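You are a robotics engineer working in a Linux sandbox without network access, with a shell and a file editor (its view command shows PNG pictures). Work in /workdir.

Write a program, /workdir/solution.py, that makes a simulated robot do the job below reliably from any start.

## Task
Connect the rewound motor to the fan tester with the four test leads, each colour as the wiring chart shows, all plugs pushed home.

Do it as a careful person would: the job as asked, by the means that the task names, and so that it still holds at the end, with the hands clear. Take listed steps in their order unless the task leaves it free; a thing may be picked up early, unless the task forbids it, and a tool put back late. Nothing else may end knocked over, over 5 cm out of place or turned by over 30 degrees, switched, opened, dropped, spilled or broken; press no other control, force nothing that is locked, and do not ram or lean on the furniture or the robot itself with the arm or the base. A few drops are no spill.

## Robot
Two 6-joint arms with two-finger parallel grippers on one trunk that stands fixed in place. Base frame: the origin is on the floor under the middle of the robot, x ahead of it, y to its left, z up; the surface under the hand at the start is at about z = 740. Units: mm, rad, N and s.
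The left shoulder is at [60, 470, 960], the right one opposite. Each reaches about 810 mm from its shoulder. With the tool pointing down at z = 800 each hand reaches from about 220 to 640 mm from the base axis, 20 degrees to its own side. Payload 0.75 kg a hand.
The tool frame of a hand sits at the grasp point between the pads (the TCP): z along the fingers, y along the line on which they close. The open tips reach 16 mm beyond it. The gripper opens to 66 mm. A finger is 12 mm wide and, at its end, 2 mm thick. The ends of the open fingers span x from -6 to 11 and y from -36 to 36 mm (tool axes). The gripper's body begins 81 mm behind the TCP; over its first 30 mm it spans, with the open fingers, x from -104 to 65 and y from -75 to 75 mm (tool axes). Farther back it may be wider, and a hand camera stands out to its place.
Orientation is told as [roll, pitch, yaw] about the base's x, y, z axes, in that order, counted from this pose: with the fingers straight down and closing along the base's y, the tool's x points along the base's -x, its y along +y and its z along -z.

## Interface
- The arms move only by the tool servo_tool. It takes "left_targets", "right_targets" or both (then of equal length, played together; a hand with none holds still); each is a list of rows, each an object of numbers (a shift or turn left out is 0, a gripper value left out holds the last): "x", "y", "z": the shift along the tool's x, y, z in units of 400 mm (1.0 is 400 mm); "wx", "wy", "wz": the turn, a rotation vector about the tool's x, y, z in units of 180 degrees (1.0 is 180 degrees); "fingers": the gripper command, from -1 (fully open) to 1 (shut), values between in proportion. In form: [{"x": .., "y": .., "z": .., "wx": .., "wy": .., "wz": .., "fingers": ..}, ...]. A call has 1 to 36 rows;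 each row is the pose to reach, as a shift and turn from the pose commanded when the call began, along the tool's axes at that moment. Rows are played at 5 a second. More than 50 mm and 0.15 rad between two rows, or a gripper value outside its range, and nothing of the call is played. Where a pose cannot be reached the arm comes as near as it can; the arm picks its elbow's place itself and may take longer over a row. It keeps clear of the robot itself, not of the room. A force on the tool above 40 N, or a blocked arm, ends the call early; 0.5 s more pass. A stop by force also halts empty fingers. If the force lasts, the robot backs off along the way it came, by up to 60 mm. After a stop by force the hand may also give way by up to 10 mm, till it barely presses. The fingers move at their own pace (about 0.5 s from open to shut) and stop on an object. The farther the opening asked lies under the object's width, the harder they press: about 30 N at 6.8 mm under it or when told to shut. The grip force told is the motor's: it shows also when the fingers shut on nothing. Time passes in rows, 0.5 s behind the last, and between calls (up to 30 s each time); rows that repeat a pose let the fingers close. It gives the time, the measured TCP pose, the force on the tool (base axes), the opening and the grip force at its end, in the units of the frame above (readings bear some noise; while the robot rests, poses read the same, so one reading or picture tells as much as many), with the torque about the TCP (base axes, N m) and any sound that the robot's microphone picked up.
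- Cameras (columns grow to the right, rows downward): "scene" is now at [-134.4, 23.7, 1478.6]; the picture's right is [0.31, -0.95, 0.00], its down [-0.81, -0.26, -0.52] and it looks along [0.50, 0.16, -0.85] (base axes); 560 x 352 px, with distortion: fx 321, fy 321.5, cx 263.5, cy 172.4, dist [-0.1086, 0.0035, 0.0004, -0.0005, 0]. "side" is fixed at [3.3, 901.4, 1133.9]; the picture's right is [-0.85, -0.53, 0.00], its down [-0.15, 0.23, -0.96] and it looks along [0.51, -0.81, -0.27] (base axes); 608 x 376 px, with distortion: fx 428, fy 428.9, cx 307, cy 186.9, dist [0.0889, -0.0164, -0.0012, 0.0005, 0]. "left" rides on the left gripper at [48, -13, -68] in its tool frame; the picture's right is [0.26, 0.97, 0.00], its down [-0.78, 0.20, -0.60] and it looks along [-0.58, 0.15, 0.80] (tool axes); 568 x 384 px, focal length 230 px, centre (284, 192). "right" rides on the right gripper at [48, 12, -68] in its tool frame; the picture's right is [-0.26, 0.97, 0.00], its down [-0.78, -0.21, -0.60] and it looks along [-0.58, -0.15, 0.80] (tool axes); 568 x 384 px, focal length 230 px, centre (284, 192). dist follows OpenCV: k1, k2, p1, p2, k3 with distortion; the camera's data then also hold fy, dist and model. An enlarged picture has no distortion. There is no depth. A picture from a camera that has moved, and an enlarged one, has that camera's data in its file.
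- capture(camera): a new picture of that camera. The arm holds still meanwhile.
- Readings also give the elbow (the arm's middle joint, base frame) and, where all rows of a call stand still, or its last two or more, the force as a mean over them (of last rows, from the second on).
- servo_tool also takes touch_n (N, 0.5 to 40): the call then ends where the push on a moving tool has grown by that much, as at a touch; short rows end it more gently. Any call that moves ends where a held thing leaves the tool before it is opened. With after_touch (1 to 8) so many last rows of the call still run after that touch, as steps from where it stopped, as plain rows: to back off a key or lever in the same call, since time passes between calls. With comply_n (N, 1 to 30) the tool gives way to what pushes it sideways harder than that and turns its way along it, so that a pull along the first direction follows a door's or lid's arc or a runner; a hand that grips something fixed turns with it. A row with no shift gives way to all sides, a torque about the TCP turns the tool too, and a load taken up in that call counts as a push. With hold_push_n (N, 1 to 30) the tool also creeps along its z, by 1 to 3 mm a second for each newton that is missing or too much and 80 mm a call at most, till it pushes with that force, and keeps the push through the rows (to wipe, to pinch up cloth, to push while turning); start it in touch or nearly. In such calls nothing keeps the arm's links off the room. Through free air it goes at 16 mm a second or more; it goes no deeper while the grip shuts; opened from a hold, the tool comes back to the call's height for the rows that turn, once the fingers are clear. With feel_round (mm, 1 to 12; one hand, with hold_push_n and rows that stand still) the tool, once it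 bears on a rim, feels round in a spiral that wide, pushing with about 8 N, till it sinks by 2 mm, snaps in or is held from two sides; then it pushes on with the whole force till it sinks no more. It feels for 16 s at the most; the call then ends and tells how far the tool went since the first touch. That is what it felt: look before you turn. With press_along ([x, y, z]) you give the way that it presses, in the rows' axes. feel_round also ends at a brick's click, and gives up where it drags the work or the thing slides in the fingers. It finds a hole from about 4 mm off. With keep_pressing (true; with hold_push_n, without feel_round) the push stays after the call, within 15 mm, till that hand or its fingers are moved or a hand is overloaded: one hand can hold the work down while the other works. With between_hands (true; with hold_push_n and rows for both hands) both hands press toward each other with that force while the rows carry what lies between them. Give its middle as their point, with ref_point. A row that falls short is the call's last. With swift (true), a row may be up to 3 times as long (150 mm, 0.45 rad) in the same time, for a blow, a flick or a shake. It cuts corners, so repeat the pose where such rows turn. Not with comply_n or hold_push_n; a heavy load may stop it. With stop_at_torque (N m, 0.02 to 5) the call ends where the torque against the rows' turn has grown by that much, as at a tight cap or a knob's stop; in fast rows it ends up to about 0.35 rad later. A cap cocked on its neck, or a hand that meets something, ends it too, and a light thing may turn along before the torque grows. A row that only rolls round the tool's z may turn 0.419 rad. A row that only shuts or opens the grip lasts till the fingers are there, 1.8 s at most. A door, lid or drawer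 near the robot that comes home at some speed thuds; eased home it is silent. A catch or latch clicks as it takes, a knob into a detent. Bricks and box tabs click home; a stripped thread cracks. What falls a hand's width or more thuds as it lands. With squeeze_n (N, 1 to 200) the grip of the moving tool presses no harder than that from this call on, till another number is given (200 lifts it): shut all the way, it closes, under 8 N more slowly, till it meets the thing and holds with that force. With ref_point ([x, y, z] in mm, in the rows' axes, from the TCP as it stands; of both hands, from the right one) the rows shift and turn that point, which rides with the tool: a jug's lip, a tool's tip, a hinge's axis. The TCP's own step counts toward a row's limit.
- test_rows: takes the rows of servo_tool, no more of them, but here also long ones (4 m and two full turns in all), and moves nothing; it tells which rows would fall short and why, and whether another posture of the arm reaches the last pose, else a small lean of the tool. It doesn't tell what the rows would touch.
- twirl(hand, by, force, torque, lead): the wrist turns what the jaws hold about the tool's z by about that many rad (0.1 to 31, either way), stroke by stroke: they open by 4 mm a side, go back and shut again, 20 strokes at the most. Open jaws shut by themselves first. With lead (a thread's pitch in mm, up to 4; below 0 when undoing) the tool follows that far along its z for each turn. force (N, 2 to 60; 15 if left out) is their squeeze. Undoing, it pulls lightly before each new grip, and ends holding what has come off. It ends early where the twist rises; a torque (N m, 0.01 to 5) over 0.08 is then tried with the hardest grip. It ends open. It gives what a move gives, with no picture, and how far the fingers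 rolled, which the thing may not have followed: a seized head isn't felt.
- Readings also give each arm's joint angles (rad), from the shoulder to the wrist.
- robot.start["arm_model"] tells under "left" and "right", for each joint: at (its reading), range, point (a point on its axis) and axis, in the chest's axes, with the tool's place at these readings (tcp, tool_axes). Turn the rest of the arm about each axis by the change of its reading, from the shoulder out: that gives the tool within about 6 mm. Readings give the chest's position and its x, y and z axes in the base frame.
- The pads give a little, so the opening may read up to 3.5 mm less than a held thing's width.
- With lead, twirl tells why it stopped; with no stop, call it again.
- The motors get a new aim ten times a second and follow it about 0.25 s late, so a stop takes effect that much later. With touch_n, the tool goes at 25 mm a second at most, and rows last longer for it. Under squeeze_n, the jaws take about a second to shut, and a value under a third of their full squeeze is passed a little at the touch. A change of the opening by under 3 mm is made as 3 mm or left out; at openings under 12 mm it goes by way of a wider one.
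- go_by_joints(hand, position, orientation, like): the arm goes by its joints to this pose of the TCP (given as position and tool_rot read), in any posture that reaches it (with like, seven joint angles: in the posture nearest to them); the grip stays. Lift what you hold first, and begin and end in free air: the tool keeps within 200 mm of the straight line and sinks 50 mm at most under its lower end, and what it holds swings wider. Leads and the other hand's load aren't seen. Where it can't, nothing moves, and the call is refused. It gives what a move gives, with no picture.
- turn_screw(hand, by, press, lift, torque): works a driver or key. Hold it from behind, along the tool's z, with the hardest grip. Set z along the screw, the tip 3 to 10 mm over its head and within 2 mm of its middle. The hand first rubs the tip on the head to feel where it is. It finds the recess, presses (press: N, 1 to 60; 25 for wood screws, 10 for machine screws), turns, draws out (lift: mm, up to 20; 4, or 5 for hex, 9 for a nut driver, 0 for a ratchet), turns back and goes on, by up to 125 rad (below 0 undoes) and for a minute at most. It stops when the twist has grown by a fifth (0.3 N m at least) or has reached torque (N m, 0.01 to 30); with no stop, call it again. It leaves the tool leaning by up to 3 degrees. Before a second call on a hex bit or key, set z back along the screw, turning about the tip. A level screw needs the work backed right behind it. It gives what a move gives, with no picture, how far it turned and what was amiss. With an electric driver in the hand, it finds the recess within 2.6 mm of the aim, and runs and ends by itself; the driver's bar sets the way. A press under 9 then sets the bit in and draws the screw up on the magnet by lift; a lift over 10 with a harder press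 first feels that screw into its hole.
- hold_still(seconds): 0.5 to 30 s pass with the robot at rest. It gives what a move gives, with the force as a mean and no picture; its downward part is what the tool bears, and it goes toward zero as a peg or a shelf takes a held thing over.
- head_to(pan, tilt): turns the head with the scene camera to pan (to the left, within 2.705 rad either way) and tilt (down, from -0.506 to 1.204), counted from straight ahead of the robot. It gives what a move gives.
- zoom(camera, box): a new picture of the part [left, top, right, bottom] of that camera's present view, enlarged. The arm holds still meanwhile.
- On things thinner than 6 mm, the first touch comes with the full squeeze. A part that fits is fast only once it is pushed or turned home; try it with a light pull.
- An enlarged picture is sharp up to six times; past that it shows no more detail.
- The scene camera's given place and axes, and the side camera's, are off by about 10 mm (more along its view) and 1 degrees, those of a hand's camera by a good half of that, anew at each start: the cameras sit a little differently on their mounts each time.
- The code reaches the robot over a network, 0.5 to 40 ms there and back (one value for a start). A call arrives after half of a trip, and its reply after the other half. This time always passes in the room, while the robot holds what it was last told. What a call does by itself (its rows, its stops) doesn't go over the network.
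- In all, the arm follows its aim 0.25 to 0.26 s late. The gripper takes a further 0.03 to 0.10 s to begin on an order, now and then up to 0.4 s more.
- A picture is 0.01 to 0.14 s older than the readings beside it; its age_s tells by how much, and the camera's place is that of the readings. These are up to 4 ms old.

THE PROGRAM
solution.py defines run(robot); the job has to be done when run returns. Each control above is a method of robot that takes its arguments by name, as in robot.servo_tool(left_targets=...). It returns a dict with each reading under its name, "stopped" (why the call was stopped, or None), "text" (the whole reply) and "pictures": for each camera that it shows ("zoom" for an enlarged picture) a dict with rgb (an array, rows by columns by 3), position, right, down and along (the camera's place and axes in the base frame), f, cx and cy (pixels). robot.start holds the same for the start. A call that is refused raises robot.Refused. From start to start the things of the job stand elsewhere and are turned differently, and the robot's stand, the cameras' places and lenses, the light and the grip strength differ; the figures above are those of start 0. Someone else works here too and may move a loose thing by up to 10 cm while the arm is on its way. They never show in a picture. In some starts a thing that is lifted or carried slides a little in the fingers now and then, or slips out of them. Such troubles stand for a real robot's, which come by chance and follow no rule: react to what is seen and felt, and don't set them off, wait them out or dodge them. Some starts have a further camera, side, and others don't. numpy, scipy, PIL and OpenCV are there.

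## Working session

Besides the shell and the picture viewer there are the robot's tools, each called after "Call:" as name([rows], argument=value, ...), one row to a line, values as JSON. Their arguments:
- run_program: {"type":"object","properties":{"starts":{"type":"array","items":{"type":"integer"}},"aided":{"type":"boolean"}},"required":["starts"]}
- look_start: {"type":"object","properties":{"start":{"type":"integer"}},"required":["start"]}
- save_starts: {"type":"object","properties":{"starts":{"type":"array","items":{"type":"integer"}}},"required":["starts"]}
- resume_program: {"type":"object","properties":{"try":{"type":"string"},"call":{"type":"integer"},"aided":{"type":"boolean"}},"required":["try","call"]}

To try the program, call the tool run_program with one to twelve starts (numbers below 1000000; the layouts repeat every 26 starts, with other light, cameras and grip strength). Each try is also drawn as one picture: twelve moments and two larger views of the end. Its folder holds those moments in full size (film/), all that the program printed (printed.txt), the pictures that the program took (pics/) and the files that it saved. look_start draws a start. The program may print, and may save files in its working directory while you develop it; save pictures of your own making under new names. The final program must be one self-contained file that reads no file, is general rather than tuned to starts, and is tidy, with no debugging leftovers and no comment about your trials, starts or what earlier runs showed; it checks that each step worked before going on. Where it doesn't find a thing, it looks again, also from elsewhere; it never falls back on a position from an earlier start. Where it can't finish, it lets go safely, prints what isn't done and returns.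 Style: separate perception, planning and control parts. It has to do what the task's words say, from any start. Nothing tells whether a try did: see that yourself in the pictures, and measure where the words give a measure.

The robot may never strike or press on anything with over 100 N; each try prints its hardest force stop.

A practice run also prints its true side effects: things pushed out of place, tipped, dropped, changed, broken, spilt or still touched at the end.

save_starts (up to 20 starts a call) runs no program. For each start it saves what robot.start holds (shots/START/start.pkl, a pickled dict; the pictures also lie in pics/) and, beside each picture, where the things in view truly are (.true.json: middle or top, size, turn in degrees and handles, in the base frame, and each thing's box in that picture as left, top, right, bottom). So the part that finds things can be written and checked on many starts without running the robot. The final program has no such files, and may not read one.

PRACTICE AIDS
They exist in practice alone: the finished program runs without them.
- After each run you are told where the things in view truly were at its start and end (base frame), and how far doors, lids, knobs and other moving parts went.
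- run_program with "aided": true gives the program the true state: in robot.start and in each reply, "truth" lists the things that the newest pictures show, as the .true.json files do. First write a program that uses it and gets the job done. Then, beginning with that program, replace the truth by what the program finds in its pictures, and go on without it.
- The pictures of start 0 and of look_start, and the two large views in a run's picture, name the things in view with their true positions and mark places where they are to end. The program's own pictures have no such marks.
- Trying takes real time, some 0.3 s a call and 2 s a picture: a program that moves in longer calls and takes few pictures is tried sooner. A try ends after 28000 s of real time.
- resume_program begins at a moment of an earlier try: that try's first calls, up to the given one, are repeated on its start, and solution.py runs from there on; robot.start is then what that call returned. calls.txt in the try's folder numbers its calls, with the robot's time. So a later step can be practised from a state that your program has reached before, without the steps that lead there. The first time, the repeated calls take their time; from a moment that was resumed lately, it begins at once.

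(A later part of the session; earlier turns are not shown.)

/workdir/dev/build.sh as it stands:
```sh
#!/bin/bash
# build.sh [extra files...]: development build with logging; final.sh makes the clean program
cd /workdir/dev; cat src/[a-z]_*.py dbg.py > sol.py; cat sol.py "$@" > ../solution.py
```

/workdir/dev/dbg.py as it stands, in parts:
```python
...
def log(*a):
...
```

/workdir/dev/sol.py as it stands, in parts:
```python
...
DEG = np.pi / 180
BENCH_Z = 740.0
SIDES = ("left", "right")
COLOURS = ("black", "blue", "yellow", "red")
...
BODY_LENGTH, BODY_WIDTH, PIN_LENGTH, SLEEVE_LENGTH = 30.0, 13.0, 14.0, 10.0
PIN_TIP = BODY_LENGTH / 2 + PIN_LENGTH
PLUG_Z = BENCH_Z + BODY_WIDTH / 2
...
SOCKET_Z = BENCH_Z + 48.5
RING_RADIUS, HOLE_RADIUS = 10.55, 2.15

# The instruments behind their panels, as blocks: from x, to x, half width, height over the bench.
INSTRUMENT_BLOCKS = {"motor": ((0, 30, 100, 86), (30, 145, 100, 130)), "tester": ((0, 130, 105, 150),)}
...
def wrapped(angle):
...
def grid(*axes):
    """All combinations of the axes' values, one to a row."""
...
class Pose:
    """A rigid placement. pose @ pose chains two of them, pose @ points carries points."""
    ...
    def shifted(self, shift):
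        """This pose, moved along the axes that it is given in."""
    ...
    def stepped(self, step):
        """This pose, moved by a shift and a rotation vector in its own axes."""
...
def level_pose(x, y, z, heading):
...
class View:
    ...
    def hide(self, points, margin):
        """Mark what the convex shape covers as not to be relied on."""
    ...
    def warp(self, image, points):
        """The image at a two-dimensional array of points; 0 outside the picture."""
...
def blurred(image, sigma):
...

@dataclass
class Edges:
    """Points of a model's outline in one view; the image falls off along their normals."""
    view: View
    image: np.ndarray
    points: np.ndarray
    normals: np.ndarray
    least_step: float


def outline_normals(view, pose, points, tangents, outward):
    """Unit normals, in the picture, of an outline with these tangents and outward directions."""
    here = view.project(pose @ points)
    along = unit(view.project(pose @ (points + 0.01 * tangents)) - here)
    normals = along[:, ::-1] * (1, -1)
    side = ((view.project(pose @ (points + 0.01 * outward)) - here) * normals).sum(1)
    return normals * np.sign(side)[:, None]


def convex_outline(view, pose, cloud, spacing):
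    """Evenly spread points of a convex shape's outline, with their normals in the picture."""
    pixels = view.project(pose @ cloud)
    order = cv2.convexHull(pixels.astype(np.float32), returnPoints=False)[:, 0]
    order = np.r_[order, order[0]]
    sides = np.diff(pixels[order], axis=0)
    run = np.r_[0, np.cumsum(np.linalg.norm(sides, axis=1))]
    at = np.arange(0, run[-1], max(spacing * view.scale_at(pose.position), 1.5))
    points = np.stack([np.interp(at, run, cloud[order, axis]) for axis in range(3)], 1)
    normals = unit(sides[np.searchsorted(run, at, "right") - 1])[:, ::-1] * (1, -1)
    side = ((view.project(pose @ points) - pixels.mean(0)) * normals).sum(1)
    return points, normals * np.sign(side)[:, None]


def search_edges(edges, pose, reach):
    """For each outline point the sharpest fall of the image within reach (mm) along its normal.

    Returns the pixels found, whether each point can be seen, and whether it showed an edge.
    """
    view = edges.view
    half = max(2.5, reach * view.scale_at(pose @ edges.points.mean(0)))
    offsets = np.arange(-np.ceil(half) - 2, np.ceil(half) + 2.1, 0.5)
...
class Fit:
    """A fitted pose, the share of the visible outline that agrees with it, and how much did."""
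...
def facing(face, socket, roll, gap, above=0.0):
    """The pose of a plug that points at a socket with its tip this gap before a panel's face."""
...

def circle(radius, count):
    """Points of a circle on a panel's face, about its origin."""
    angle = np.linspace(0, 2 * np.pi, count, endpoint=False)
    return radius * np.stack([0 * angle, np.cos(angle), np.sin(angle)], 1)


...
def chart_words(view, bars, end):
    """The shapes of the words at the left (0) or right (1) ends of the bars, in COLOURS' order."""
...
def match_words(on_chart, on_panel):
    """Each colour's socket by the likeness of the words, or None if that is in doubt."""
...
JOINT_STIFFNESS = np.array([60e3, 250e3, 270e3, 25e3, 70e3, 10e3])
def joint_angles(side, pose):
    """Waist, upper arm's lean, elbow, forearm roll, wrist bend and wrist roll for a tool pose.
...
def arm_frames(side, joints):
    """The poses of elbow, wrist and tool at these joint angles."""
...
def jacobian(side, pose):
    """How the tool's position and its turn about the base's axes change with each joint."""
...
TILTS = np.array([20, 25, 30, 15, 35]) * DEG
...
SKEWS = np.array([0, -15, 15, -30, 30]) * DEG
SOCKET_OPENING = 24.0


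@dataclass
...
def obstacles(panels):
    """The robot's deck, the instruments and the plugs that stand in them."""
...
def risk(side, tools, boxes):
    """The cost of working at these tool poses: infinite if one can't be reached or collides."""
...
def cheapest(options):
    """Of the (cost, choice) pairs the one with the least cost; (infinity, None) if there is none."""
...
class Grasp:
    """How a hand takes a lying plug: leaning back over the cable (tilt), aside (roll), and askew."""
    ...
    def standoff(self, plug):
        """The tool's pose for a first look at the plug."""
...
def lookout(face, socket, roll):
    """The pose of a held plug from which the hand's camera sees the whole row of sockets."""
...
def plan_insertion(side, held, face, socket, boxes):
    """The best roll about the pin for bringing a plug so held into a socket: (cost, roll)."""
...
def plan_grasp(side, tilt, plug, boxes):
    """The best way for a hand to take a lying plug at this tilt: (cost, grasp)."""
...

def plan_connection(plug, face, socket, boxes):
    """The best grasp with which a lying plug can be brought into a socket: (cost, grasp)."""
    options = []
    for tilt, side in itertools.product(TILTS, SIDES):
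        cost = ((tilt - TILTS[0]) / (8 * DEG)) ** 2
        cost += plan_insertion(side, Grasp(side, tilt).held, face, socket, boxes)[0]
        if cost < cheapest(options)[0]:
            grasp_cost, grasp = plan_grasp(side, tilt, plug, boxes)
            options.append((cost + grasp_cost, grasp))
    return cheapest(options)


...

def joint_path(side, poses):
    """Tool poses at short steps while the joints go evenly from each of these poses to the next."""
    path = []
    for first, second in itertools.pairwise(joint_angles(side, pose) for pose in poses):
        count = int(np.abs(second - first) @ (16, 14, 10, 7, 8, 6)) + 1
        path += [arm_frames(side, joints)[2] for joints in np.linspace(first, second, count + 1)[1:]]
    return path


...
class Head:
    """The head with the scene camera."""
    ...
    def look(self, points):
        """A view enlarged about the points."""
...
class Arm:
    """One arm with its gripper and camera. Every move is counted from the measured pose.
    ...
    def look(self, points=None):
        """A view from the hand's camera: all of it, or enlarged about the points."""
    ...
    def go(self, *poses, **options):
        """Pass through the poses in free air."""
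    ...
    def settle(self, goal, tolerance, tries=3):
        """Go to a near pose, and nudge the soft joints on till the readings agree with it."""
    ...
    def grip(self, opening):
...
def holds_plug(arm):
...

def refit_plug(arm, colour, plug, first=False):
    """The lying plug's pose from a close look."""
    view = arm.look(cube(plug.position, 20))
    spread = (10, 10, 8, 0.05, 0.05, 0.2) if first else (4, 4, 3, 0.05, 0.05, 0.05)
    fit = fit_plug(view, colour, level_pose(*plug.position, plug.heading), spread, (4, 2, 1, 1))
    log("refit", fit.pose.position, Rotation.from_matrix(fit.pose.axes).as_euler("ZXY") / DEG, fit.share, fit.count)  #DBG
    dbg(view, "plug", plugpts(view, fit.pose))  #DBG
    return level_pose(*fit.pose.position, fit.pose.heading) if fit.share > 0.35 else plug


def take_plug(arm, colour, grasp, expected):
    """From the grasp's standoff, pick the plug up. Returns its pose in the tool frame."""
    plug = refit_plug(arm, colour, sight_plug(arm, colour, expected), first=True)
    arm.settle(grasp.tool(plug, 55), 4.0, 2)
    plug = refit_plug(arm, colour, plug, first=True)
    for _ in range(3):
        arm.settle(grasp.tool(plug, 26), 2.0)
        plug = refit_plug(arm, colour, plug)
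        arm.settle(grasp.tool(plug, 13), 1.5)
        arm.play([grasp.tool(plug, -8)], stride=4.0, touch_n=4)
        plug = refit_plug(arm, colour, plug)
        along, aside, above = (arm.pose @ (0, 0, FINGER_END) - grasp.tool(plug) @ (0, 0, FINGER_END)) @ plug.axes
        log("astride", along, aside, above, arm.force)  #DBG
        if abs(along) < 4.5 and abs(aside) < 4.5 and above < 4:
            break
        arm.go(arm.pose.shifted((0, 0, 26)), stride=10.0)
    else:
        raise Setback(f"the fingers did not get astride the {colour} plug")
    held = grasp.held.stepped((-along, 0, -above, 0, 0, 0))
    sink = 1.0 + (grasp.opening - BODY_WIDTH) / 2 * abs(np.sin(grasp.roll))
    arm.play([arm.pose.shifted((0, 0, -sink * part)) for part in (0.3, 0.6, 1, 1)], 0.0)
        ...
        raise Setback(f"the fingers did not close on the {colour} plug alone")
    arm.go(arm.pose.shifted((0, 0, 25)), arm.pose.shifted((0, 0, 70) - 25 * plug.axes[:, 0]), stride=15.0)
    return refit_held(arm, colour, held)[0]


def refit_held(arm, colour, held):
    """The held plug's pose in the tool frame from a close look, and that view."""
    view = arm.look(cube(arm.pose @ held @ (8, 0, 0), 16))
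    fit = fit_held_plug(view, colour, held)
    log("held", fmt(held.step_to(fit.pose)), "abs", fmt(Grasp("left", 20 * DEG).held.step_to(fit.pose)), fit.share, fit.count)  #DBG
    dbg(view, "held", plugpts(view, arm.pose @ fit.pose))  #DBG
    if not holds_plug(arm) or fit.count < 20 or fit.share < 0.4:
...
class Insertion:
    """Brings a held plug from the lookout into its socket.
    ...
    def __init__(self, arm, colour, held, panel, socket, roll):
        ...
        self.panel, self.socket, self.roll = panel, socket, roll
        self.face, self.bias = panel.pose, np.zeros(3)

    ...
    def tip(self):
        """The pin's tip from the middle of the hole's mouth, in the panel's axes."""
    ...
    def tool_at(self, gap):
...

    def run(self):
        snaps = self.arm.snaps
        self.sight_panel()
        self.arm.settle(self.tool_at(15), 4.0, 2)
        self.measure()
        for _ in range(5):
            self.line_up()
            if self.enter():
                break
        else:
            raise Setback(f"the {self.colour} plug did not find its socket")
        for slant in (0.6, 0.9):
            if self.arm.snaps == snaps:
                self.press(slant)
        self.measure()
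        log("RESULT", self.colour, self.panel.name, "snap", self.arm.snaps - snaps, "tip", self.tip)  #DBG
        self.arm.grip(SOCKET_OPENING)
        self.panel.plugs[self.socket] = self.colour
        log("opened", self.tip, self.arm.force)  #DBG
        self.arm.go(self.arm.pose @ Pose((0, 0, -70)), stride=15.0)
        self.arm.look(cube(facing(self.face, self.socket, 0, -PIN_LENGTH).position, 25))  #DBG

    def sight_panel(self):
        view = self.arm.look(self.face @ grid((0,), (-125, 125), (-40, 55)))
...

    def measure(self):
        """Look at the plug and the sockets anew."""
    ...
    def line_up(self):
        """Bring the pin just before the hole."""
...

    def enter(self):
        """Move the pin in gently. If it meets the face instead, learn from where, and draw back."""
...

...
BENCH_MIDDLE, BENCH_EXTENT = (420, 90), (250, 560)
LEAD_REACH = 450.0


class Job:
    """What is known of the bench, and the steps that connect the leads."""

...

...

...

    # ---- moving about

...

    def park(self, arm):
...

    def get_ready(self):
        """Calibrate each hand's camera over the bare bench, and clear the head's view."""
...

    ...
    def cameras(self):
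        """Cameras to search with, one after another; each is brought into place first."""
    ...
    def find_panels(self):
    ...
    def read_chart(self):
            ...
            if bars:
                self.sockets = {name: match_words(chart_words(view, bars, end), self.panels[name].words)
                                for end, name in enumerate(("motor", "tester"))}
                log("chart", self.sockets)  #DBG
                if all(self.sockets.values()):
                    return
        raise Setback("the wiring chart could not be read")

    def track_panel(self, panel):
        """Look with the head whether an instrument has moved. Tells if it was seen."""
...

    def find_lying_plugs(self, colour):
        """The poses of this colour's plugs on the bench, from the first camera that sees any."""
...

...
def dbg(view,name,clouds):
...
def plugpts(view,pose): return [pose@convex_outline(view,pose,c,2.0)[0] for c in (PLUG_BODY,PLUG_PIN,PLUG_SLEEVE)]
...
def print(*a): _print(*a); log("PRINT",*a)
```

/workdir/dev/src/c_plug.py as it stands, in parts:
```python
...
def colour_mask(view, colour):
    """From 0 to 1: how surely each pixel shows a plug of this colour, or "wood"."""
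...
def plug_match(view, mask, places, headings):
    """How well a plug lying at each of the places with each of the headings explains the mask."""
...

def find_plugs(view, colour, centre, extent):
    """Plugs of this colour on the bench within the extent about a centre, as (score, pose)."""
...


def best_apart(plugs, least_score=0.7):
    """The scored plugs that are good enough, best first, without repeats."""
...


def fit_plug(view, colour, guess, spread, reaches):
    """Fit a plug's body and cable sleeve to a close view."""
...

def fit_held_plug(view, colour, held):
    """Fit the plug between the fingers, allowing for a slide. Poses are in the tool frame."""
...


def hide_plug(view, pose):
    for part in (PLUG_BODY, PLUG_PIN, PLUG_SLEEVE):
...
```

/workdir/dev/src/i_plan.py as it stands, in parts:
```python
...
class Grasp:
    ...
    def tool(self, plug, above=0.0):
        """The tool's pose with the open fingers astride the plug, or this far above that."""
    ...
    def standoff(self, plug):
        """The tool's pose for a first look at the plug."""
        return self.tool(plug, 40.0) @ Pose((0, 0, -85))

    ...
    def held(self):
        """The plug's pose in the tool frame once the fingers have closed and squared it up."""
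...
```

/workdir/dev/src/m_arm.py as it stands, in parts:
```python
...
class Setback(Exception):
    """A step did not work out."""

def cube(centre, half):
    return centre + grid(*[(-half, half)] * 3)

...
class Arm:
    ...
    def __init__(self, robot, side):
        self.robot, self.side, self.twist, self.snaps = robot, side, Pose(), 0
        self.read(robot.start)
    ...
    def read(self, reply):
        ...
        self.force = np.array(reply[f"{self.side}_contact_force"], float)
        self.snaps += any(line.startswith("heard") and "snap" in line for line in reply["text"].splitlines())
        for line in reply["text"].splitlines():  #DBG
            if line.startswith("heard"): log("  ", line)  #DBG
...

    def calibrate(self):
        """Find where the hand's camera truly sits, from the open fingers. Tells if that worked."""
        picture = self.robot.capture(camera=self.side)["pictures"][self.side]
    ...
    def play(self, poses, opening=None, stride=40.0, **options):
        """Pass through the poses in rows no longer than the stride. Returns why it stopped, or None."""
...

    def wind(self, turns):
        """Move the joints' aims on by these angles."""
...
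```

View /workdir/dev/v/m.png

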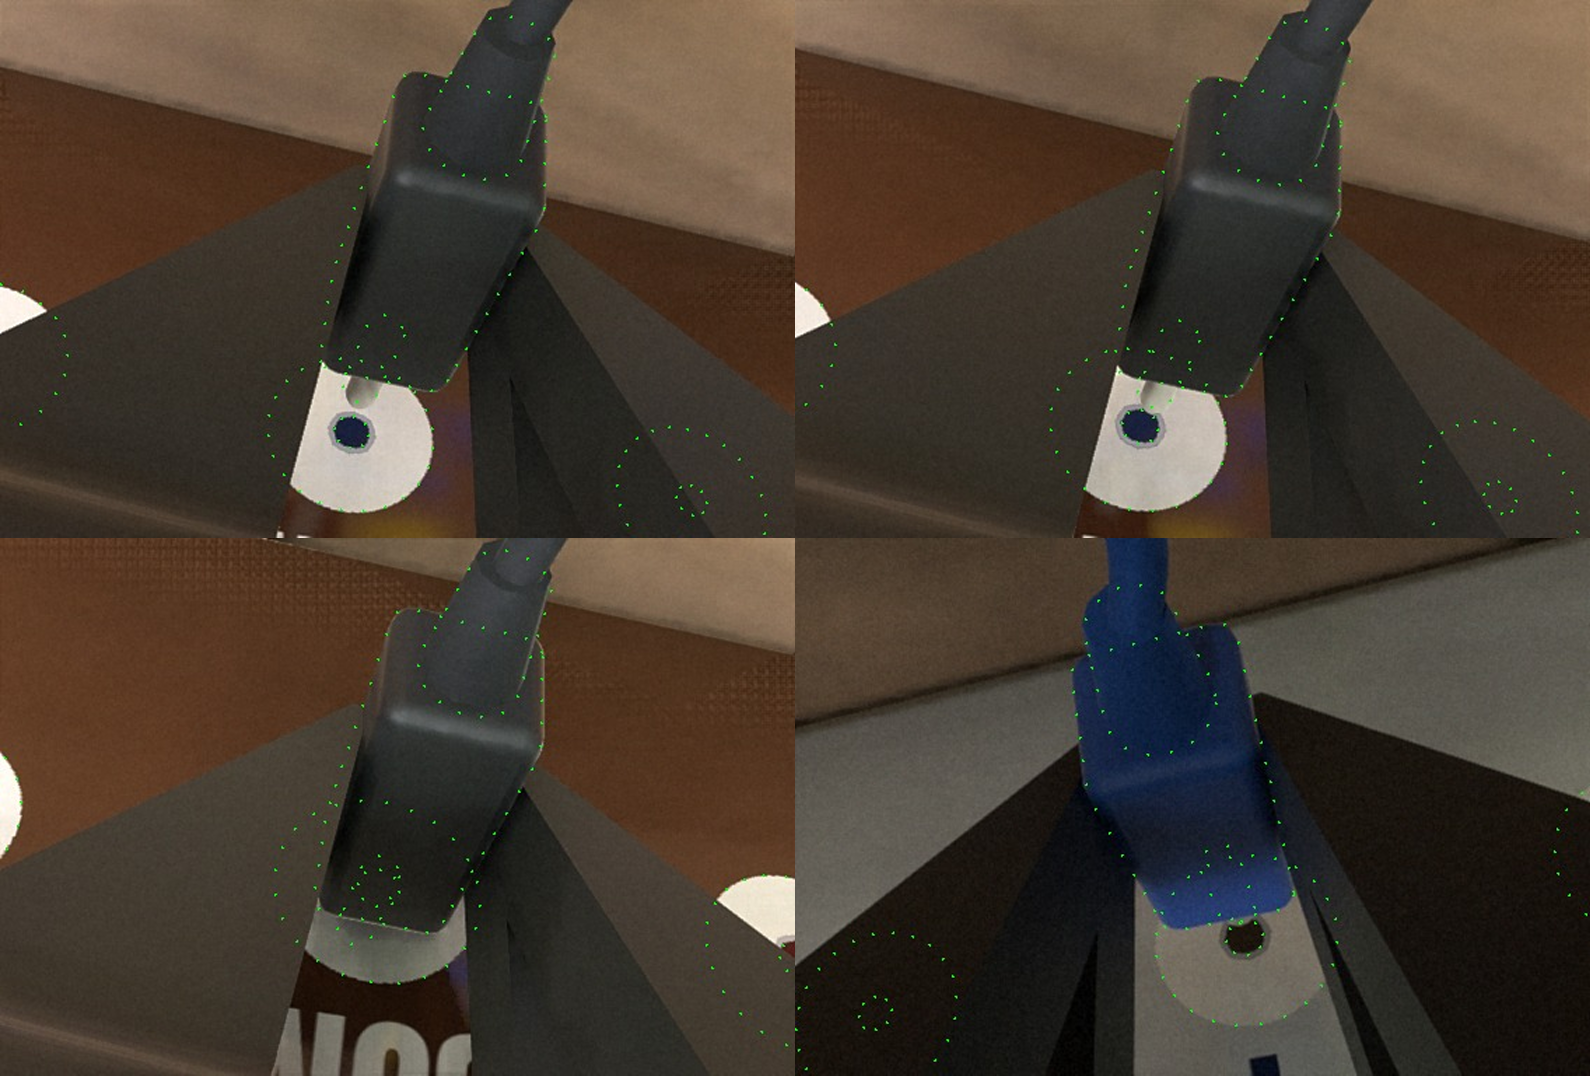

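```bash
cd /workdir/dev; cp -r src src_017; python3 - <<'E'
import re
def sub(f,a,b):
    s=open(f).read(); assert s.count(a)==1,(f,a,s.count(a)); open(f,'w').write(s.replace(a,b))
def between(f,a,b,new):
    s=open(f).read(); i=s.index(a); j=s.index(b,i) if b else len(s); open(f,'w').write(s[:i]+new+s[j:])

# ---------------- perception of plugs
between('src/c_plug.py','def find_plugs(','def best_apart(','''def align_plug(view, mask, guess, reach, swing):
    """The level pose within a reach and a swing of a guess that best explains the mask: (score, pose)."""
    place, heading = guess.position, guess.heading
    for shifts, turns in ((np.arange(-reach, reach + 1, 3.0), np.arange(-swing, swing + 1, 12.0)),
                          (np.arange(-3, 3.1, 1.0), np.arange(-10, 11, 2.5))):
        near, headings = place + grid(shifts, shifts, (0,)), heading + turns * DEG
        scores = ndimage.uniform_filter1d(plug_match(view, mask, near, headings), 3, axis=1, mode="nearest")
        at, angle = np.unravel_index(scores.argmax(), scores.shape)
        place, heading = near[at], headings[angle]
    return scores.max(), level_pose(*place, wrapped(heading))


def find_plugs(view, colour, centre, extent):
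    """Plugs of this colour on the bench within the extent about a centre, as (score, pose)."""
    mask, wood = colour_mask(view, colour), colour_mask(view, "wood")
    xs, ys = (np.arange(c - e, c + e, 1.5) for c, e in zip(centre, extent))
    places = grid(xs, ys, (PLUG_Z,)).reshape(len(xs), len(ys), 3)
    top = view.warp(mask, places)
    blobs = (blurred(top, 3.0) - blurred(top, 10.0)) * (blurred(view.warp(wood, places), 12.0) > 0.2)
    peaks = np.argwhere((blobs == ndimage.maximum_filter(blobs, 17)) & (blobs > 0.3))
    plugs = []
    for peak in sorted(map(tuple, peaks), key=lambda at: -blobs[at])[:14]:
        score, pose = align_plug(view, mask, Pose(places[peak]), 9, 180)
        whole = view.warp(view.clear, pose @ grid((-22, 0, 18), (-7, 7), (0,))).min() > 0.9
        flanks = view.warp(wood, pose @ grid(np.arange(-15, 16, 5), (-22, -17, 17, 22), (0,)))
        if whole and flanks.mean() > 0.3:
            plugs.append((score, pose))
    return best_apart(plugs)


''')
between('src/c_plug.py','def fit_held_plug(','def hide_plug(','''def best_fit(fits):
    """The best of the fits; those after a very good one are not worked out."""
    tried = []
    for fit in fits:
        tried.append(fit)
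        if fit.share > 0.85 and fit.count > 45:
            break
    return max(tried, key=lambda fit: fit.count * fit.share)


def fit_lying_plug(view, colour, guess, spread):
    """Fit a plug that lies within about 15 mm of a guess."""
    _, aligned = align_plug(view, colour_mask(view, colour), guess, 15, 12)
    starts = [aligned, guess] + [aligned @ Pose(shift) for shift in grid((0, -5, 5), (0, -4, 4), (0,))[1:]]
    return best_fit(fit_plug(view, colour, start, spread, (4, 2, 1, 1)) for start in starts)


def fit_held_plug(view, colour, held):
    """Fit the plug between the fingers, allowing for a slide. Poses are in the tool frame."""
    slides = [(0, 0, 0), (-5, 0, 0), (5, 0, 0), (0, -3, 0), (0, 3, 0), (0, 0, -0.2), (0, 0, 0.2), (10, 0, 0), (-10, 0, 0)]
    best = best_fit(fit_plug(view, colour, view.tool @ held.stepped((ahead, 0, up, 0, pitch, 0)),
                             (3, 0.3, 3, 0.005, 0.04, 0.005), (2.5, 1.5, 1, 1)) for ahead, up, pitch in slides)
    return Fit(view.tool.inverse @ best.pose, best.share, best.count)


''')

# ---------------- planning
sub('src/i_plan.py','return self.tool(plug, 40.0) @ Pose((0, 0, -85))','return self.tool(plug, 15.0) @ Pose((0, 0, -110))')

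# ---------------- arms
sub('src/m_arm.py','''def cube(centre, half):''','''class Listener:
    """Passes calls on to the robot, and counts the snaps of plugs that its microphone hears."""

    def __init__(self, robot):
        self.robot, self.start, self.snaps = robot, robot.start, 0

    def __getattr__(self, control):
        def call(**arguments):
            try:
                reply = getattr(self.robot, control)(**arguments)
            except self.robot.Refused as refusal:
                raise Setback(f"{control} was refused: {refusal}") from refusal
            self.snaps += any(line.startswith("heard") and "snap" in line for line in reply["text"].splitlines())
            trace(control, reply)  #DBG
            return reply
        return call


def cube(centre, half):''')
sub('src/m_arm.py','self.robot, self.side, self.twist, self.snaps = robot, side, Pose(), 0','self.robot, self.side, self.twist = robot, side, Pose()')
between('src/m_arm.py','        self.snaps += any(line.startswith("heard") and "snap" in line for line in reply["text"].splitlines())\n        for line','\n    def calibrate','')
between('src/m_arm.py','    def wind(self',None,'''

class Push:
    """A push along a line from the hand's present pose.

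    The joints are soft, so their aims are set ahead by as much as the wanted force bends them.
    """

    def __init__(self, arm, direction, point):
        self.arm, self.direction, self.start = arm, direction, arm.reading
        self.point = arm.reading.inverse @ point
        self.aim = joint_angles(arm.side, arm.reading)

    @property
    def travel(self):
        return (self.arm.reading @ self.point - self.start @ self.point) @ self.direction

    def apply(self, force, travel, swing=(0, 0, 0)):
        """Push with this force from so far along the line, turned by a rotation vector about the point.

        Returns why the arm was stopped, or None.
        """
        arm, pivot = self.arm, Pose(self.start @ self.point)
        place = (pivot.stepped(np.r_[travel * self.direction, swing]) @ pivot.inverse) @ self.start
        wrench = force * np.r_[self.direction, np.cross(arm.reading.axes @ self.point, self.direction)]
        aim = joint_angles(arm.side, place) + jacobian(arm.side, arm.reading).T @ wrench / JOINT_STIFFNESS
        turns, self.aim = wrapped(aim - self.aim), aim
        return arm.play([arm_frames(arm.side, joint_angles(arm.side, arm.reading) + turns)[2] @ arm.twist])
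''')
s=open('src/m_arm.py').read().replace('])\n\n\n\nclass Push','])\n\n\nclass Push'); open('src/m_arm.py','w').write(s)
E
cat >> dbg.py <<'E'
CALLS=[0]
def trace(control,reply):
    CALLS[0]+=1
    for line in reply["text"].splitlines():
        if line.startswith("heard"): log("  ",line,"call",CALLS[0])
    if reply.get("stopped") and "as much as was asked" not in reply["stopped"]: log("   stopped:",reply["stopped"][:110],"call",CALLS[0])
    if control=="capture" or control=="zoom": TRUTH[0]=reply.get("truth")
TRUTH=[None]
def truth_of(*names):
    t=TRUTH[0]
    if not t: return ""
    t=t['things'] if isinstance(t,dict) else t
    return [(x['name'][:6],np.array(x['centre']),x.get('yaw')) for x in t if any(n in x['name'] for n in names)]
E
cat e5.py; head -30 ../runs/017_start1/calls.txt | cut -c1-150
```

```text
SIDE,COL,HEAD='right','blue',-1*DEG
def run(robot):
    a=Bare(robot,SIDE); A=turn('z',HEAD); n=A[:,0]; p0=a.pose
    def off(): return (a.pose@(0,0,13)-p0@(0,0,13))@A
    def show(tag): _print(tag,off(),Rotation.from_matrix(a.pose.axes@p0.axes.T).as_rotvec()/DEG,'F',a.force@A,'T',np.array(a.reply[SIDE+'_wrist_torque'])@A*100,a.snaps,(a.reply['stopped'] or '')[30:60])
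    def tr(): _print([(t['centre'],t['yaw'],t['tilt']) for t in things(robot.capture(camera=SIDE)) if t['name']=='fan tester' or t['name']=='blue test plug' and t['centre'][2]>770])
    sent=joint_angles(SIDE,p0)
    def push(f,lead=0,point=13):
        nonlocal sent
        want=joint_angles(SIDE,p0.shifted(n*(off()[0]+lead)))+a.give(f,a.pose@(0,0,13)+n*(point-13))
        st=a.wind(want-sent); sent=want; return st
    for slant,point in ((0,13),(0.4,37),(0.4,13)):
        s0=a.snaps; _print('slant',slant,point)
        for F in list(range(2,17,2))+[16,16]:
            st=push(F*(n-(0,0,slant)),0,point); show(F)
            if st or a.snaps>s0: break
        tr()
        for F in range(-4,-30,-3):
            st=push(F*n+2*(-n),-14 if F==-4 else -14)
            if st or off()[0]<2: break
        show(f'pull {F}')
        for _ in range(3): push(0*n,0-off()[0])
        show('reset'); tr()
        if st: break
1 6.8 s servo_tool
2 6.8 s capture
3 11.0 s servo_tool
4 18.7 s servo_tool
5 19.7 s servo_tool
6 19.7 s capture
7 23.7 s servo_tool
8 24.8 s head_to
9 24.9 s capture
10 24.9 s zoom
11 25.5 s zoom
12 25.6 s zoom
13 26.1 s zoom
14 26.7 s zoom
15 26.8 s zoom
16 27.0 s zoom
17 27.2 s zoom
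18 27.9 s zoom
19 28.6 s zoom
20 28.7 s zoom
21 37.8 s servo_tool
22 40.0 s servo_tool
23 40.0 s zoom
24 40.1 s zoom
25 41.9 s servo_tool
26 41.9 s zoom
27 42.9 s servo_tool
28 42.9 s zoom
29 43.7 s servo_tool
30 45.1 s servo_tool
```

```bash
cd /workdir/dev; cat > ed.py <<'E'
def sub(f,a,b):
    s=open(f).read(); assert s.count(a)==1,(f,a,s.count(a)); open(f,'w').write(s.replace(a,b))
def between(f,a,b,new):
    s=open(f).read(); i=s.index(a); j=s.index(b,i) if b else len(s); open(f,'w').write(s[:i]+new+s[j:])
E
python3 - <<'E'
from ed import *
P='src/p_skills.py'
between(P,'def refit_plug(','def take_plug(','''def refit_plug(arm, colour, plug, first=False):
    """The lying plug's pose from a close look."""
    view = arm.look(cube(plug.position, 24 if first else 20))
    spread = (10, 10, 8, 0.05, 0.05, 0.2) if first else (4, 4, 3, 0.05, 0.05, 0.05)
    fit = fit_lying_plug(view, colour, plug, spread)
    log("refit", fit.pose.position, Rotation.from_matrix(fit.pose.axes).as_euler("ZXY") / DEG, fit.share, fit.count)  #DBG
    dbg(view, "plug", plugpts(view, fit.pose))  #DBG
    return level_pose(*fit.pose.position, fit.pose.heading) if fit.share > 0.45 and fit.count > 30 else plug


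''')
sub(P,'''    arm.go(arm.pose.shifted((0, 0, 25)), arm.pose.shifted((0, 0, 70) - 25 * plug.axes[:, 0]), stride=15.0)
    return refit_held(arm, colour, held)[0]
''','''    arm.go(arm.pose.shifted((0, 0, 25)), arm.pose.shifted((0, 0, 70) - 25 * plug.axes[:, 0]), stride=15.0)
    return held


def put_down(arm, place, held):
    """Lower a held plug from above a place on the bench, and let go of it."""
    arm.settle(place.shifted((0, 0, 25)) @ held.inverse, 3.0)
    arm.play([place.shifted((0, 0, -20)) @ held.inverse], stride=4.0, touch_n=4)
    arm.grip(SOCKET_OPENING)
''')
sub(P,'"""From the grasp\'s standoff, pick the plug up. Returns its pose in the tool frame."""','"""From the grasp\'s standoff, pick the plug up. Returns about its pose in the tool frame."""')
sub(P,'self.face, self.bias = panel.pose, np.zeros(3)','self.face, self.bias = panel.pose, np.array((0.0, 0.0, HOLE_DROP))')
between(P,'    def run(self):','    def sight_panel(','''    def run(self):
        self.sight_panel()
        self.arm.settle(self.tool_at(15), 4.0, 2)
        self.measure()
        try:
            for attempt in range(6):
                self.line_up()
                if self.push(rocking=attempt % 2):
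                    break
                self.draw_back()
            else:
                raise Setback(f"the {self.colour} plug did not go home")
        except Setback:
            if holds_plug(self.arm):
                self.draw_back()
            raise
        self.panel.plugs[self.socket] = self.colour
        self.measure(); log("RESULT", self.colour, self.panel.name, "tip", self.tip, truth_of("motor", "tester", self.colour + " test plug"))  #DBG
        self.arm.grip(SOCKET_OPENING)

''')
between(P,'    def enter(self):',None,'''    def push(self, rocking):
        """Move the pin in, push harder by steps, and let the arm go slack. Tells if the plug snapped home.

        The push is level, as a side load jams the pin, and ends if the instrument begins to slide.
        """
        arm, snaps = self.arm, self.arm.robot.snaps
        arm.go(self.tool_at(0), self.tool_at(-10), stride=2.5)
        depth = self.tip[0]
        log("entered?", self.tip, arm.force @ self.face.axes)  #DBG
        push = Push(arm, self.inward, arm.pose @ self.held @ (PIN_TIP - depth, 0, 0))
        for step, force in enumerate(np.arange(2, 24, 1.5)):
            if arm.robot.snaps > snaps or self.tip[0] > PIN_LENGTH + 4 or (force > 7 and self.tip[0] < 4):
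                break
            swing = (0, 0, (-1) ** step * 1.5 * DEG * (rocking and force > 7))
            stopped = push.apply(force, min(push.travel, PIN_LENGTH - depth), swing)
            log("  press", force, self.tip, arm.force @ self.face.axes)  #DBG
            if stopped:
                return arm.robot.snaps > snaps
        log("PUSH", self.panel.name, self.socket, arm.side, "snap", arm.robot.snaps - snaps, "F", force - 1.5, "tip", self.tip)  #DBG
        push.apply(0, push.travel + depth - 10)
        log("  slack", self.tip, arm.force @ self.face.axes)  #DBG
        return arm.robot.snaps > snaps

    def draw_back(self):
        """Draw the pin out and away. If it stood on the face beside the hole, learn from where."""
        arm = self.arm
        if self.tip[0] > -3:
            self.measure()
        if -3 < self.tip[0] < 3:
            sight = (arm.pose @ self.held @ (PIN_TIP, 0, 0) - arm.pose @ arm.mount.position) @ self.face.axes
            self.bias -= 0.5 * sight * self.tip[0] / sight[0]
            log("MISSED, bias", self.bias, self.tip)  #DBG
        pull = Push(arm, -self.inward, arm.pose @ self.held.position)
        for force in np.arange(0, 20, 1.5):
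            if self.tip[0] < 0 or pull.apply(force, pull.travel + 6):
                break
            log("  pull", force, self.tip, arm.force @ self.face.axes)  #DBG
        arm.settle(self.tool_at(12), 4.0)
        self.measure()
''')
sub('src/a_head.py','RING_RADIUS, HOLE_RADIUS = 10.55, 2.15\n','RING_RADIUS, HOLE_RADIUS = 10.55, 2.15\nHOLE_DROP = 0.8  # a seated pin shows this far below the middle of its ring\n')

I='src/i_plan.py'
between(I,'def plan_connection(','def joint_path(','''def plan_connection(plug, face, socket, boxes, failed=()):
    """The best grasp with which a lying plug can be brought into a socket: (cost, grasp).

    A grasp from which the plug has to be laid down again on its way costs LAYOVER_COST more.
    """
    options = []
    for tilt, side in itertools.product(TILTS, SIDES):
        cost = ((tilt - TILTS[0]) / (8 * DEG)) ** 2 + 4 * sum((g.side, g.tilt) == (side, tilt) for g in failed)
        cost += min(plan_insertion(side, Grasp(side, tilt).held, face, socket, boxes)[0], LAYOVER_COST)
        if cost < cheapest(options)[0]:
            grasp_cost, grasp = plan_grasp(side, tilt, plug, boxes)
            options.append((cost + grasp_cost, grasp))
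    return cheapest(options)


def plan_layover(side, held, face, socket, boxes, clutter):
    """A place to lay a held plug, from where it can go to its socket; None if there is none.

    clutter(plug) tells from 0 to 1 how much already lies about a place.
    """
    near = facing(face, socket, 0.0, 110.0).position
    places = [level_pose(x, y, PLUG_Z, heading * DEG)
              for x, y, heading in grid(np.arange(270, 460, 25), np.arange(-250, 451, 25), (0, -45, 45, -90, 90))]
    places.sort(key=lambda plug: np.linalg.norm(plug.position - near) + 40 * abs(plug.heading) + 900 * clutter(plug))
    for plug in places:
        tools = [plug.shifted((0, 0, above)) @ held.inverse for above in (0, 50)]
        if risk(side, tools, boxes) < 2 and plan_connection(plug, face, socket, boxes)[0] < 10:
            return plug
    return None


''')
sub(I,'SOCKET_OPENING = 24.0\n','SOCKET_OPENING = 24.0\nLAYOVER_COST = 25.0\n')

sub('src/d_panel.py','''def circle(radius, count):''','''def shows_plug(view, face, socket, colour):
    """Whether a plug of this colour stands in the socket."""
    top = facing(face, socket, 0.0, -PIN_LENGTH) @ grid(np.arange(-12, 13, 3), (-3, 0, 3), (BODY_WIDTH / 2,))
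    log("inspect", colour, view.warp(colour_mask(view, colour), top).mean())  #DBG
    return view.warp(colour_mask(view, colour), top).mean() > 0.3


def circle(radius, count):''')

J='src/t_job.py'
between(J,'class Job:','    # ---- moving about','''@dataclass
class Task:
    """A loose plug and the socket that it belongs in."""
    colour: str
    plug: Pose
    panel: Panel
    socket: int
    grasp: Grasp = None


class Job:
    """What is known of the bench, and the steps that connect the leads."""

    def __init__(self, robot):
        robot = Listener(robot)
        self.head = Head(robot)
        self.arms = {side: Arm(robot, side) for side in SIDES}
        self.panels, self.sockets = {}, {}
        self.bench_views, self.failed = [], []

    @property
    def boxes(self):
        return obstacles(self.panels.values())

    def open_panels(self, colour):
        return [panel for panel in self.panels.values() if colour not in panel.plugs.values()]

    def missing(self):
        """The connections that are still to be made, as (colour, instrument)."""
        return [(colour, name) for colour in COLOURS for name in INSTRUMENT_BLOCKS
                if name not in self.panels or colour not in self.panels[name].plugs.values()]

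    def run(self):
        """Work on till everything is connected or there were too many setbacks."""
        setbacks = 0
        while self.missing() and setbacks < MOST_SETBACKS:
            try:
                if not self.sockets:
                    self.get_ready()
                    self.find_panels()
                    self.read_chart()
                self.connect(self.choose())
            except Setback as setback:
                print(f"Setback: {setback}.")
                setbacks += 1
            self.withdraw()
            if not self.missing():
                self.inspect()

''')
sub(J,'LEAD_REACH = 450.0\n','LEAD_REACH = 450.0\nMOST_SETBACKS = 8  #DBG\n')
sub(J,'''    def get_ready(self):''','''    def withdraw(self):
        """Draw both hands back from whatever they are at, and park them."""
        for arm in self.arms.values():
            if arm.pose.position[2] < BENCH_Z + 90:
                arm.play([arm.pose @ Pose((0, 0, -70))], stride=15.0)
            for _ in range(3):
                try:
                    self.park(arm)
                    break
                except Setback:
                    arm.play([arm.pose.shifted((-30, 0, 60))], stride=15.0)

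    def get_ready(self):''')
sub(J,'''                self.sockets = {name: match_words(chart_words(view, bars, end), self.panels[name].words)
                                for end, name in enumerate(("motor", "tester"))}
                log("chart", self.sockets)  #DBG
                if all(self.sockets.values()):
                    return
''','''                sockets = {name: match_words(chart_words(view, bars, end), self.panels[name].words)
                           for end, name in enumerate(("motor", "tester"))}
                log("chart", sockets)  #DBG
                if all(sockets.values()):
                    self.sockets = sockets
                    return
''')
between(J,'    def find_lying_plugs(',None,'''    def survey_bench(self, camera):
        """Look over the bench anew, with the instruments and the plugs in them left out."""
        tiles = [grid((190, 620), (y - 270, y + 270), (PLUG_Z,)) for y in (320, -130)]
        self.bench_views = [camera.look(tile) for tile in (tiles if camera is self.head else [None])]
        for view, box in itertools.product(self.bench_views, self.boxes[1:]):
            view.hide(box.corners, 0)

    def loose_plugs(self, colour):
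        found = [plug for view in self.bench_views for plug in find_plugs(view, colour, BENCH_MIDDLE, BENCH_EXTENT)]
        log("lying", colour, [(s, p.position[:2], p.heading / DEG) for s, p in best_apart(found, 0.8)])  #DBG
        return [plug for _, plug in best_apart(found, 1.03 if colour == "black" else 0.9)
                if len(self.failed_grasps(colour, plug)) < 4]

    def inspect(self):
        """Look that every plug still stands in its socket; one that doesn't is to be done again."""
        for panel in self.panels.values():
            self.track_panel(panel)
            view = self.head.look(panel.pose @ grid((-120, 0), (-130, 130), (-50, 40)))
            panel.plugs = {socket: colour for socket, colour in panel.plugs.items()
                           if shows_plug(view, panel.pose, socket, colour)}

    # ---- choosing

    def failed_grasps(self, colour, plug):
        """The grasps that came to nothing with a plug of this colour at this place."""
        return [task.grasp for task in self.failed
                if task.colour == colour and np.linalg.norm(task.plug.position - plug.position) < 20]

    def lead_tasks(self, colour):
        """The loose plugs of a lead with their sockets, each with a rank; the least goes first.

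        Leads near the instruments go first, before other leads come to hang over their plugs.
        """
        panels = self.open_panels(colour)
        plugs = self.loose_plugs(colour)[:len(panels)]

        def way(plug, panel):
            return np.linalg.norm(facing(panel.pose, self.sockets[panel.name][colour], 0, 15).position - plug.position)

        order = min(itertools.permutations(panels), key=lambda order: sum(map(way, plugs, order)))
        nearness = min(map(way, plugs, order), default=0) if len(panels) == 2 else 0
        return [(nearness + 0.01 * way(plug, panel) + max(max(way(other, panel) for other in plugs) - LEAD_REACH, 0)
                 + 300 * max(len(self.failed_grasps(colour, plug)) - 1, 0),
                 Task(colour, plug, panel, self.sockets[panel.name][colour])) for plug, panel in zip(plugs, order)]

    def choose(self):
        """The next task, with its grasp."""
        for panel in self.panels.values():
            self.track_panel(panel)
        for camera in self.cameras():
            self.survey_bench(camera)
            ranked = [entry for colour in COLOURS if self.open_panels(colour) for entry in self.lead_tasks(colour)]
            for _, task in sorted(ranked, key=lambda entry: entry[0]):
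                cost, task.grasp = plan_connection(task.plug, task.panel.pose, task.socket, self.boxes,
                                                   self.failed_grasps(task.colour, task.plug))
                log("CHOICE", task.colour, task.panel.name, cost, task.grasp and (task.grasp.side, task.grasp.tilt / DEG, task.grasp.roll / DEG, task.grasp.skew / DEG), "call", CALLS[0])  #DBG
                if cost < np.inf:
                    return task
        raise Setback("no loose plug was found within reach")

    # ---- connecting

    def connect(self, task):
        """Take the plug and push it home. If that fails, the plug is laid on the bench."""
        arm = self.arms[task.grasp.side]
        for other in self.arms.values():
            if other is not arm:
                self.park(other)
        held = task.grasp.held
        try:
            self.travel(arm, task.grasp.standoff(task.plug), opening=task.grasp.opening)
            held = take_plug(arm, task.colour, task.grasp, task.plug)
            held, _ = refit_held(arm, task.colour, held)
            self.track_panel(task.panel)
            cost, roll = plan_insertion(arm.side, held, task.panel.pose, task.socket, self.boxes)
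            log("insertion", cost, roll / DEG)  #DBG
            if cost == np.inf:
                raise Setback(f"the {task.colour} plug has to be taken anew to reach its socket")
            self.travel(arm, lookout(task.panel.pose, task.socket, roll) @ held.inverse, stride=25.0)
            Insertion(arm, task.colour, held, task.panel, task.socket, roll).run()
        except Setback:
            self.failed.append(task)
            if 1.5 < arm.opening < BODY_WIDTH + 6:
                self.lay_aside(arm, task, held)
            arm.grip(SOCKET_OPENING)
            raise

    def lay_aside(self, arm, task, held):
        """Lay a held plug on a free part of the bench, or else where it was."""
        woods = [(view, colour_mask(view, "wood")) for view in self.bench_views]
        patch = grid(np.arange(-20, 21, 5), np.arange(-20, 21, 4), (-4,))

        def clutter(plug):
            return 1 - max(view.warp(wood, plug @ patch).mean() for view, wood in woods)

        place = plan_layover(arm.side, held, task.panel.pose, task.socket, self.boxes, clutter) or task.plug
        log("lay aside", place.position, place.heading / DEG)  #DBG
        self.travel(arm, place.shifted((0, 0, 50)) @ held.inverse, stride=25.0)
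        put_down(arm, place, held)


def run(robot):
    job = Job(robot)
    job.run()
    for colour, name in job.missing():
        print(f"Not done: the {colour} lead is not plugged into the {name}.")
    if not job.missing():
        print("All eight plugs are home, as the wiring chart shows.")
''')
E
./build.sh; python3 -c "import sol"; python3 -m pyflakes sol.py 2>&1 | head; grep -n "Refused" ../runs/*/solution.py | head -3
```

```text
python3.13: No module named pyflakes
```

Call:
run_program(starts=[1,0,3], aided=true)

```text
start 1: the program ran to its end; ended at 954 s after 708 calls; force stops 2, the hardest at 40 N; side effects: none; picture: runs/024_start1/film.png
truly, at the start (base frame, mm): yellow test lead middle [335.0, 129.0, 743.0]; yellow test plug middle [382.0, 397.0, 746.0], turned 25.0 degrees; yellow test plug middle [280.0, -137.0, 746.0], turned 39.0 degrees; black test lead middle [325.0, 114.0, 745.0]; black test plug middle [323.0, 373.0, 746.0], turned -144.0 degrees; black test plug middle [320.0, -143.0, 746.0], turned -46.0 degrees; red test lead middle [371.0, 0.0, 743.0]; red test plug middle [379.0, 272.0, 746.0], turned -163.0 degrees; red test plug middle [379.0, -270.0, 746.0], turned -1.0 degrees; blue test lead middle [433.0, -51.0, 743.0]; blue test plug middle [399.0, 207.0, 746.0], turned -144.0 degrees; blue test plug middle [469.0, -308.0, 746.0], turned -10.0 degrees; fan tester middle [533.0, -48.0, 815.0], turned -91.0 degrees; rewound motor middle [558.0, 204.0, 805.0], turned -75.0 degrees; cabin fan rotor middle [337.0, -424.0, 754.0], turned -50.0 degrees
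truly, at the end (base frame, mm): yellow test lead middle [359.0, -9.0, 752.0]; yellow test plug middle [463.0, -89.0, 788.0], turned -87.0 degrees; yellow test plug middle [336.0, -150.0, 746.0], turned -70.0 degrees; black test lead middle [356.0, 97.0, 760.0]; black test plug middle [469.0, 205.0, 788.0], turned 67.0 degrees; black test plug middle [361.0, 116.0, 749.0], turned 9.0 degrees; red test lead middle [362.0, 44.0, 758.0]; red test plug middle [457.0, 249.0, 788.0], turned 68.0 degrees; red test plug middle [466.0, -135.0, 788.0], turned 127.0 degrees; blue test lead middle [349.0, 46.0, 755.0]; blue test plug middle [481.0, 160.0, 788.0], turned -68.0 degrees; blue test plug middle [461.0, -43.0, 788.0], turned -106.0 degrees; knurled thumb screw middle [338.0, -572.0, 757.0], turned -90.0 degrees; knurled thumb screw middle [292.0, -572.0, 757.0], turned -90.0 degrees; cabin fan rotor middle [337.0, -424.0, 754.0], turned -50.0 degrees; cabin fan rear guard middle [520.0, -510.0, 762.0], turned -78.0 degrees
Setback: the left arm was stopped: stopped in row 14 (left hand): the arm was blocked (hand on something outside); the commanded pose is now the measured one.
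Setback: the yellow plug did not go home.
Setback: the black plug is not where it was seen.
Setback: the black plug is not where it was seen.
Setback: the fingers did not get astride the black plug.
Setback: the tester's sockets are not where they were seen.
Setback: the black plug is not where it was seen.
Setback: the black plug is not where it was seen.
Not done: the black lead is not plugged into the tester.

start 0: the program ran to its end; ended at 942 s after 912 calls; force stops 1, the hardest at 40 N; side effects: none; picture: runs/024_start0/film.png
truly, at the start (base frame, mm): yellow test lead middle [472.0, 235.0, 743.0]; yellow test plug middle [443.0, 498.0, 746.0], turned -48.0 degrees; yellow test plug middle [505.0, -28.0, 746.0], turned -42.0 degrees; black test lead middle [337.0, 149.0, 743.0]; black test plug middle [362.0, 409.0, 746.0], turned -102.0 degrees; black test plug middle [313.0, -109.0, 746.0], turned -33.0 degrees; red test lead middle [381.0, 112.0, 743.0]; red test plug middle [415.0, 383.0, 746.0], turned -129.0 degrees; red test plug middle [351.0, -158.0, 746.0], turned -26.0 degrees; blue test lead middle [478.0, 146.0, 743.0]; blue test plug middle [476.0, 406.0, 746.0], turned 172.0 degrees; blue test plug middle [471.0, -114.0, 746.0], turned 7.0 degrees; rewound motor middle [608.0, 296.0, 805.0], turned -82.0 degrees; cabin fan rotor middle [387.0, -324.0, 754.0], turned -50.0 degrees; fan tester middle [626.0, 34.0, 815.0], turned -104.0 degrees
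truly, at the end (base frame, mm): yellow test lead middle [457.0, 191.0, 760.0]; yellow test plug middle [532.0, 250.0, 788.0], turned 107.0 degrees; yellow test plug middle [548.0, 27.0, 788.0], turned -101.0 degrees; black test lead middle [325.0, 148.0, 743.0]; black test plug middle [360.0, 401.0, 746.0], turned -3.0 degrees; black test plug middle [313.0, -109.0, 746.0], turned -42.0 degrees; red test lead middle [409.0, 164.0, 759.0]; red test plug middle [480.0, 377.0, 787.0], turned 112.0 degrees; red test plug middle [538.0, -18.0, 788.0], turned -103.0 degrees; blue test lead middle [470.0, 145.0, 743.0]; blue test plug middle [478.0, 405.0, 746.0], turned -112.0 degrees; blue test plug middle [471.0, -114.0, 746.0], turned 60.0 degrees; knurled thumb screw middle [342.0, -472.0, 757.0], turned -90.0 degrees; knurled thumb screw middle [388.0, -472.0, 757.0], turned -90.0 degrees; cabin fan rotor middle [387.0, -324.0, 754.0], turned -50.0 degrees; cabin fan rear guard middle [570.0, -410.0, 762.0], turned -78.0 degrees
Setback: the fingers did not close on the red plug alone.
Setback: the motor's sockets are out of sight.
Setback: the motor's sockets are out of sight.
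Setback: the motor's sockets are out of sight.
Setback: the motor's sockets are out of sight.
Setback: the left arm was stopped: stopped in row 28 (left hand): the held thing left the tool; the commanded pose is now the measured one.
Setback: the fingers did not close on the blue plug alone.
Setback: the black plug is not where it was seen.
Not done: the black lead is not plugged into the motor.
Not done: the black lead is not plugged into the tester.
Not done: the blue lead is not plugged into the motor.
Not done: the blue lead is not plugged into the tester.
Not done: the red lead is not plugged into the motor.

start 3: the program ran to its end; ended at 986 s after 650 calls; force stops 0; side effects: none; picture: runs/024_start3/film.png
truly, at the start (base frame, mm): yellow test lead middle [371.0, 111.0, 743.0]; yellow test plug middle [388.0, 383.0, 746.0], turned -9.0 degrees; yellow test plug middle [345.0, -158.0, 746.0], turned -178.0 degrees; black test lead middle [468.0, 157.0, 743.0]; black test plug middle [428.0, 415.0, 746.0], turned 126.0 degrees; black test plug middle [509.0, -99.0, 746.0], turned -35.0 degrees; red test lead middle [382.0, 8.0, 743.0]; red test plug middle [356.0, 277.0, 746.0], turned -100.0 degrees; red test plug middle [415.0, -260.0, 746.0], turned -32.0 degrees; blue test lead middle [476.0, 91.0, 743.0]; blue test plug middle [503.0, 350.0, 746.0], turned -77.0 degrees; blue test plug middle [456.0, -167.0, 746.0], turned -121.0 degrees; rewound motor middle [596.0, 171.0, 805.0], turned -83.0 degrees; fan tester middle [624.0, -74.0, 815.0], turned -98.0 degrees
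truly, at the end (base frame, mm): yellow test lead middle [415.0, 55.0, 763.0]; yellow test plug middle [519.0, 96.0, 788.0], turned 79.0 degrees; yellow test plug middle [544.0, -87.0, 788.0], turned -100.0 degrees; black test lead middle [415.0, 108.0, 753.0]; black test plug middle [510.0, 187.0, 788.0], turned 169.0 degrees; black test plug middle [548.0, 13.0, 748.0], turned 26.0 degrees; red test lead middle [414.0, 47.0, 761.0]; red test plug middle [505.0, 233.0, 788.0], turned 61.0 degrees; red test plug middle [539.0, -133.0, 788.0], turned 135.0 degrees; blue test lead middle [415.0, 74.0, 760.0]; blue test plug middle [515.0, 142.0, 788.0], turned 85.0 degrees; blue test plug middle [551.0, -42.0, 788.0], turned -99.0 degrees; knurled thumb screw middle [342.0, -572.0, 757.0], turned -90.0 degrees; knurled thumb screw middle [388.0, -572.0, 757.0], turned -90.0 degrees; cabin fan rotor middle [387.0, -424.0, 754.0], turned -50.0 degrees; cabin fan rear guard middle [570.0, -510.0, 762.0], turned -78.0 degrees
Setback: the black plug does not sit well in the fingers.
Setback: no loose plug was found within reach.
Setback: no loose plug was found within reach.
Setback: no loose plug was found within reach.
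Setback: no loose plug was found within reach.
Setback: no loose plug was found within reach.
Setback: no loose plug was found within reach.
Setback: no loose plug was found within reach.
Not done: the black lead is not plugged into the tester.
```

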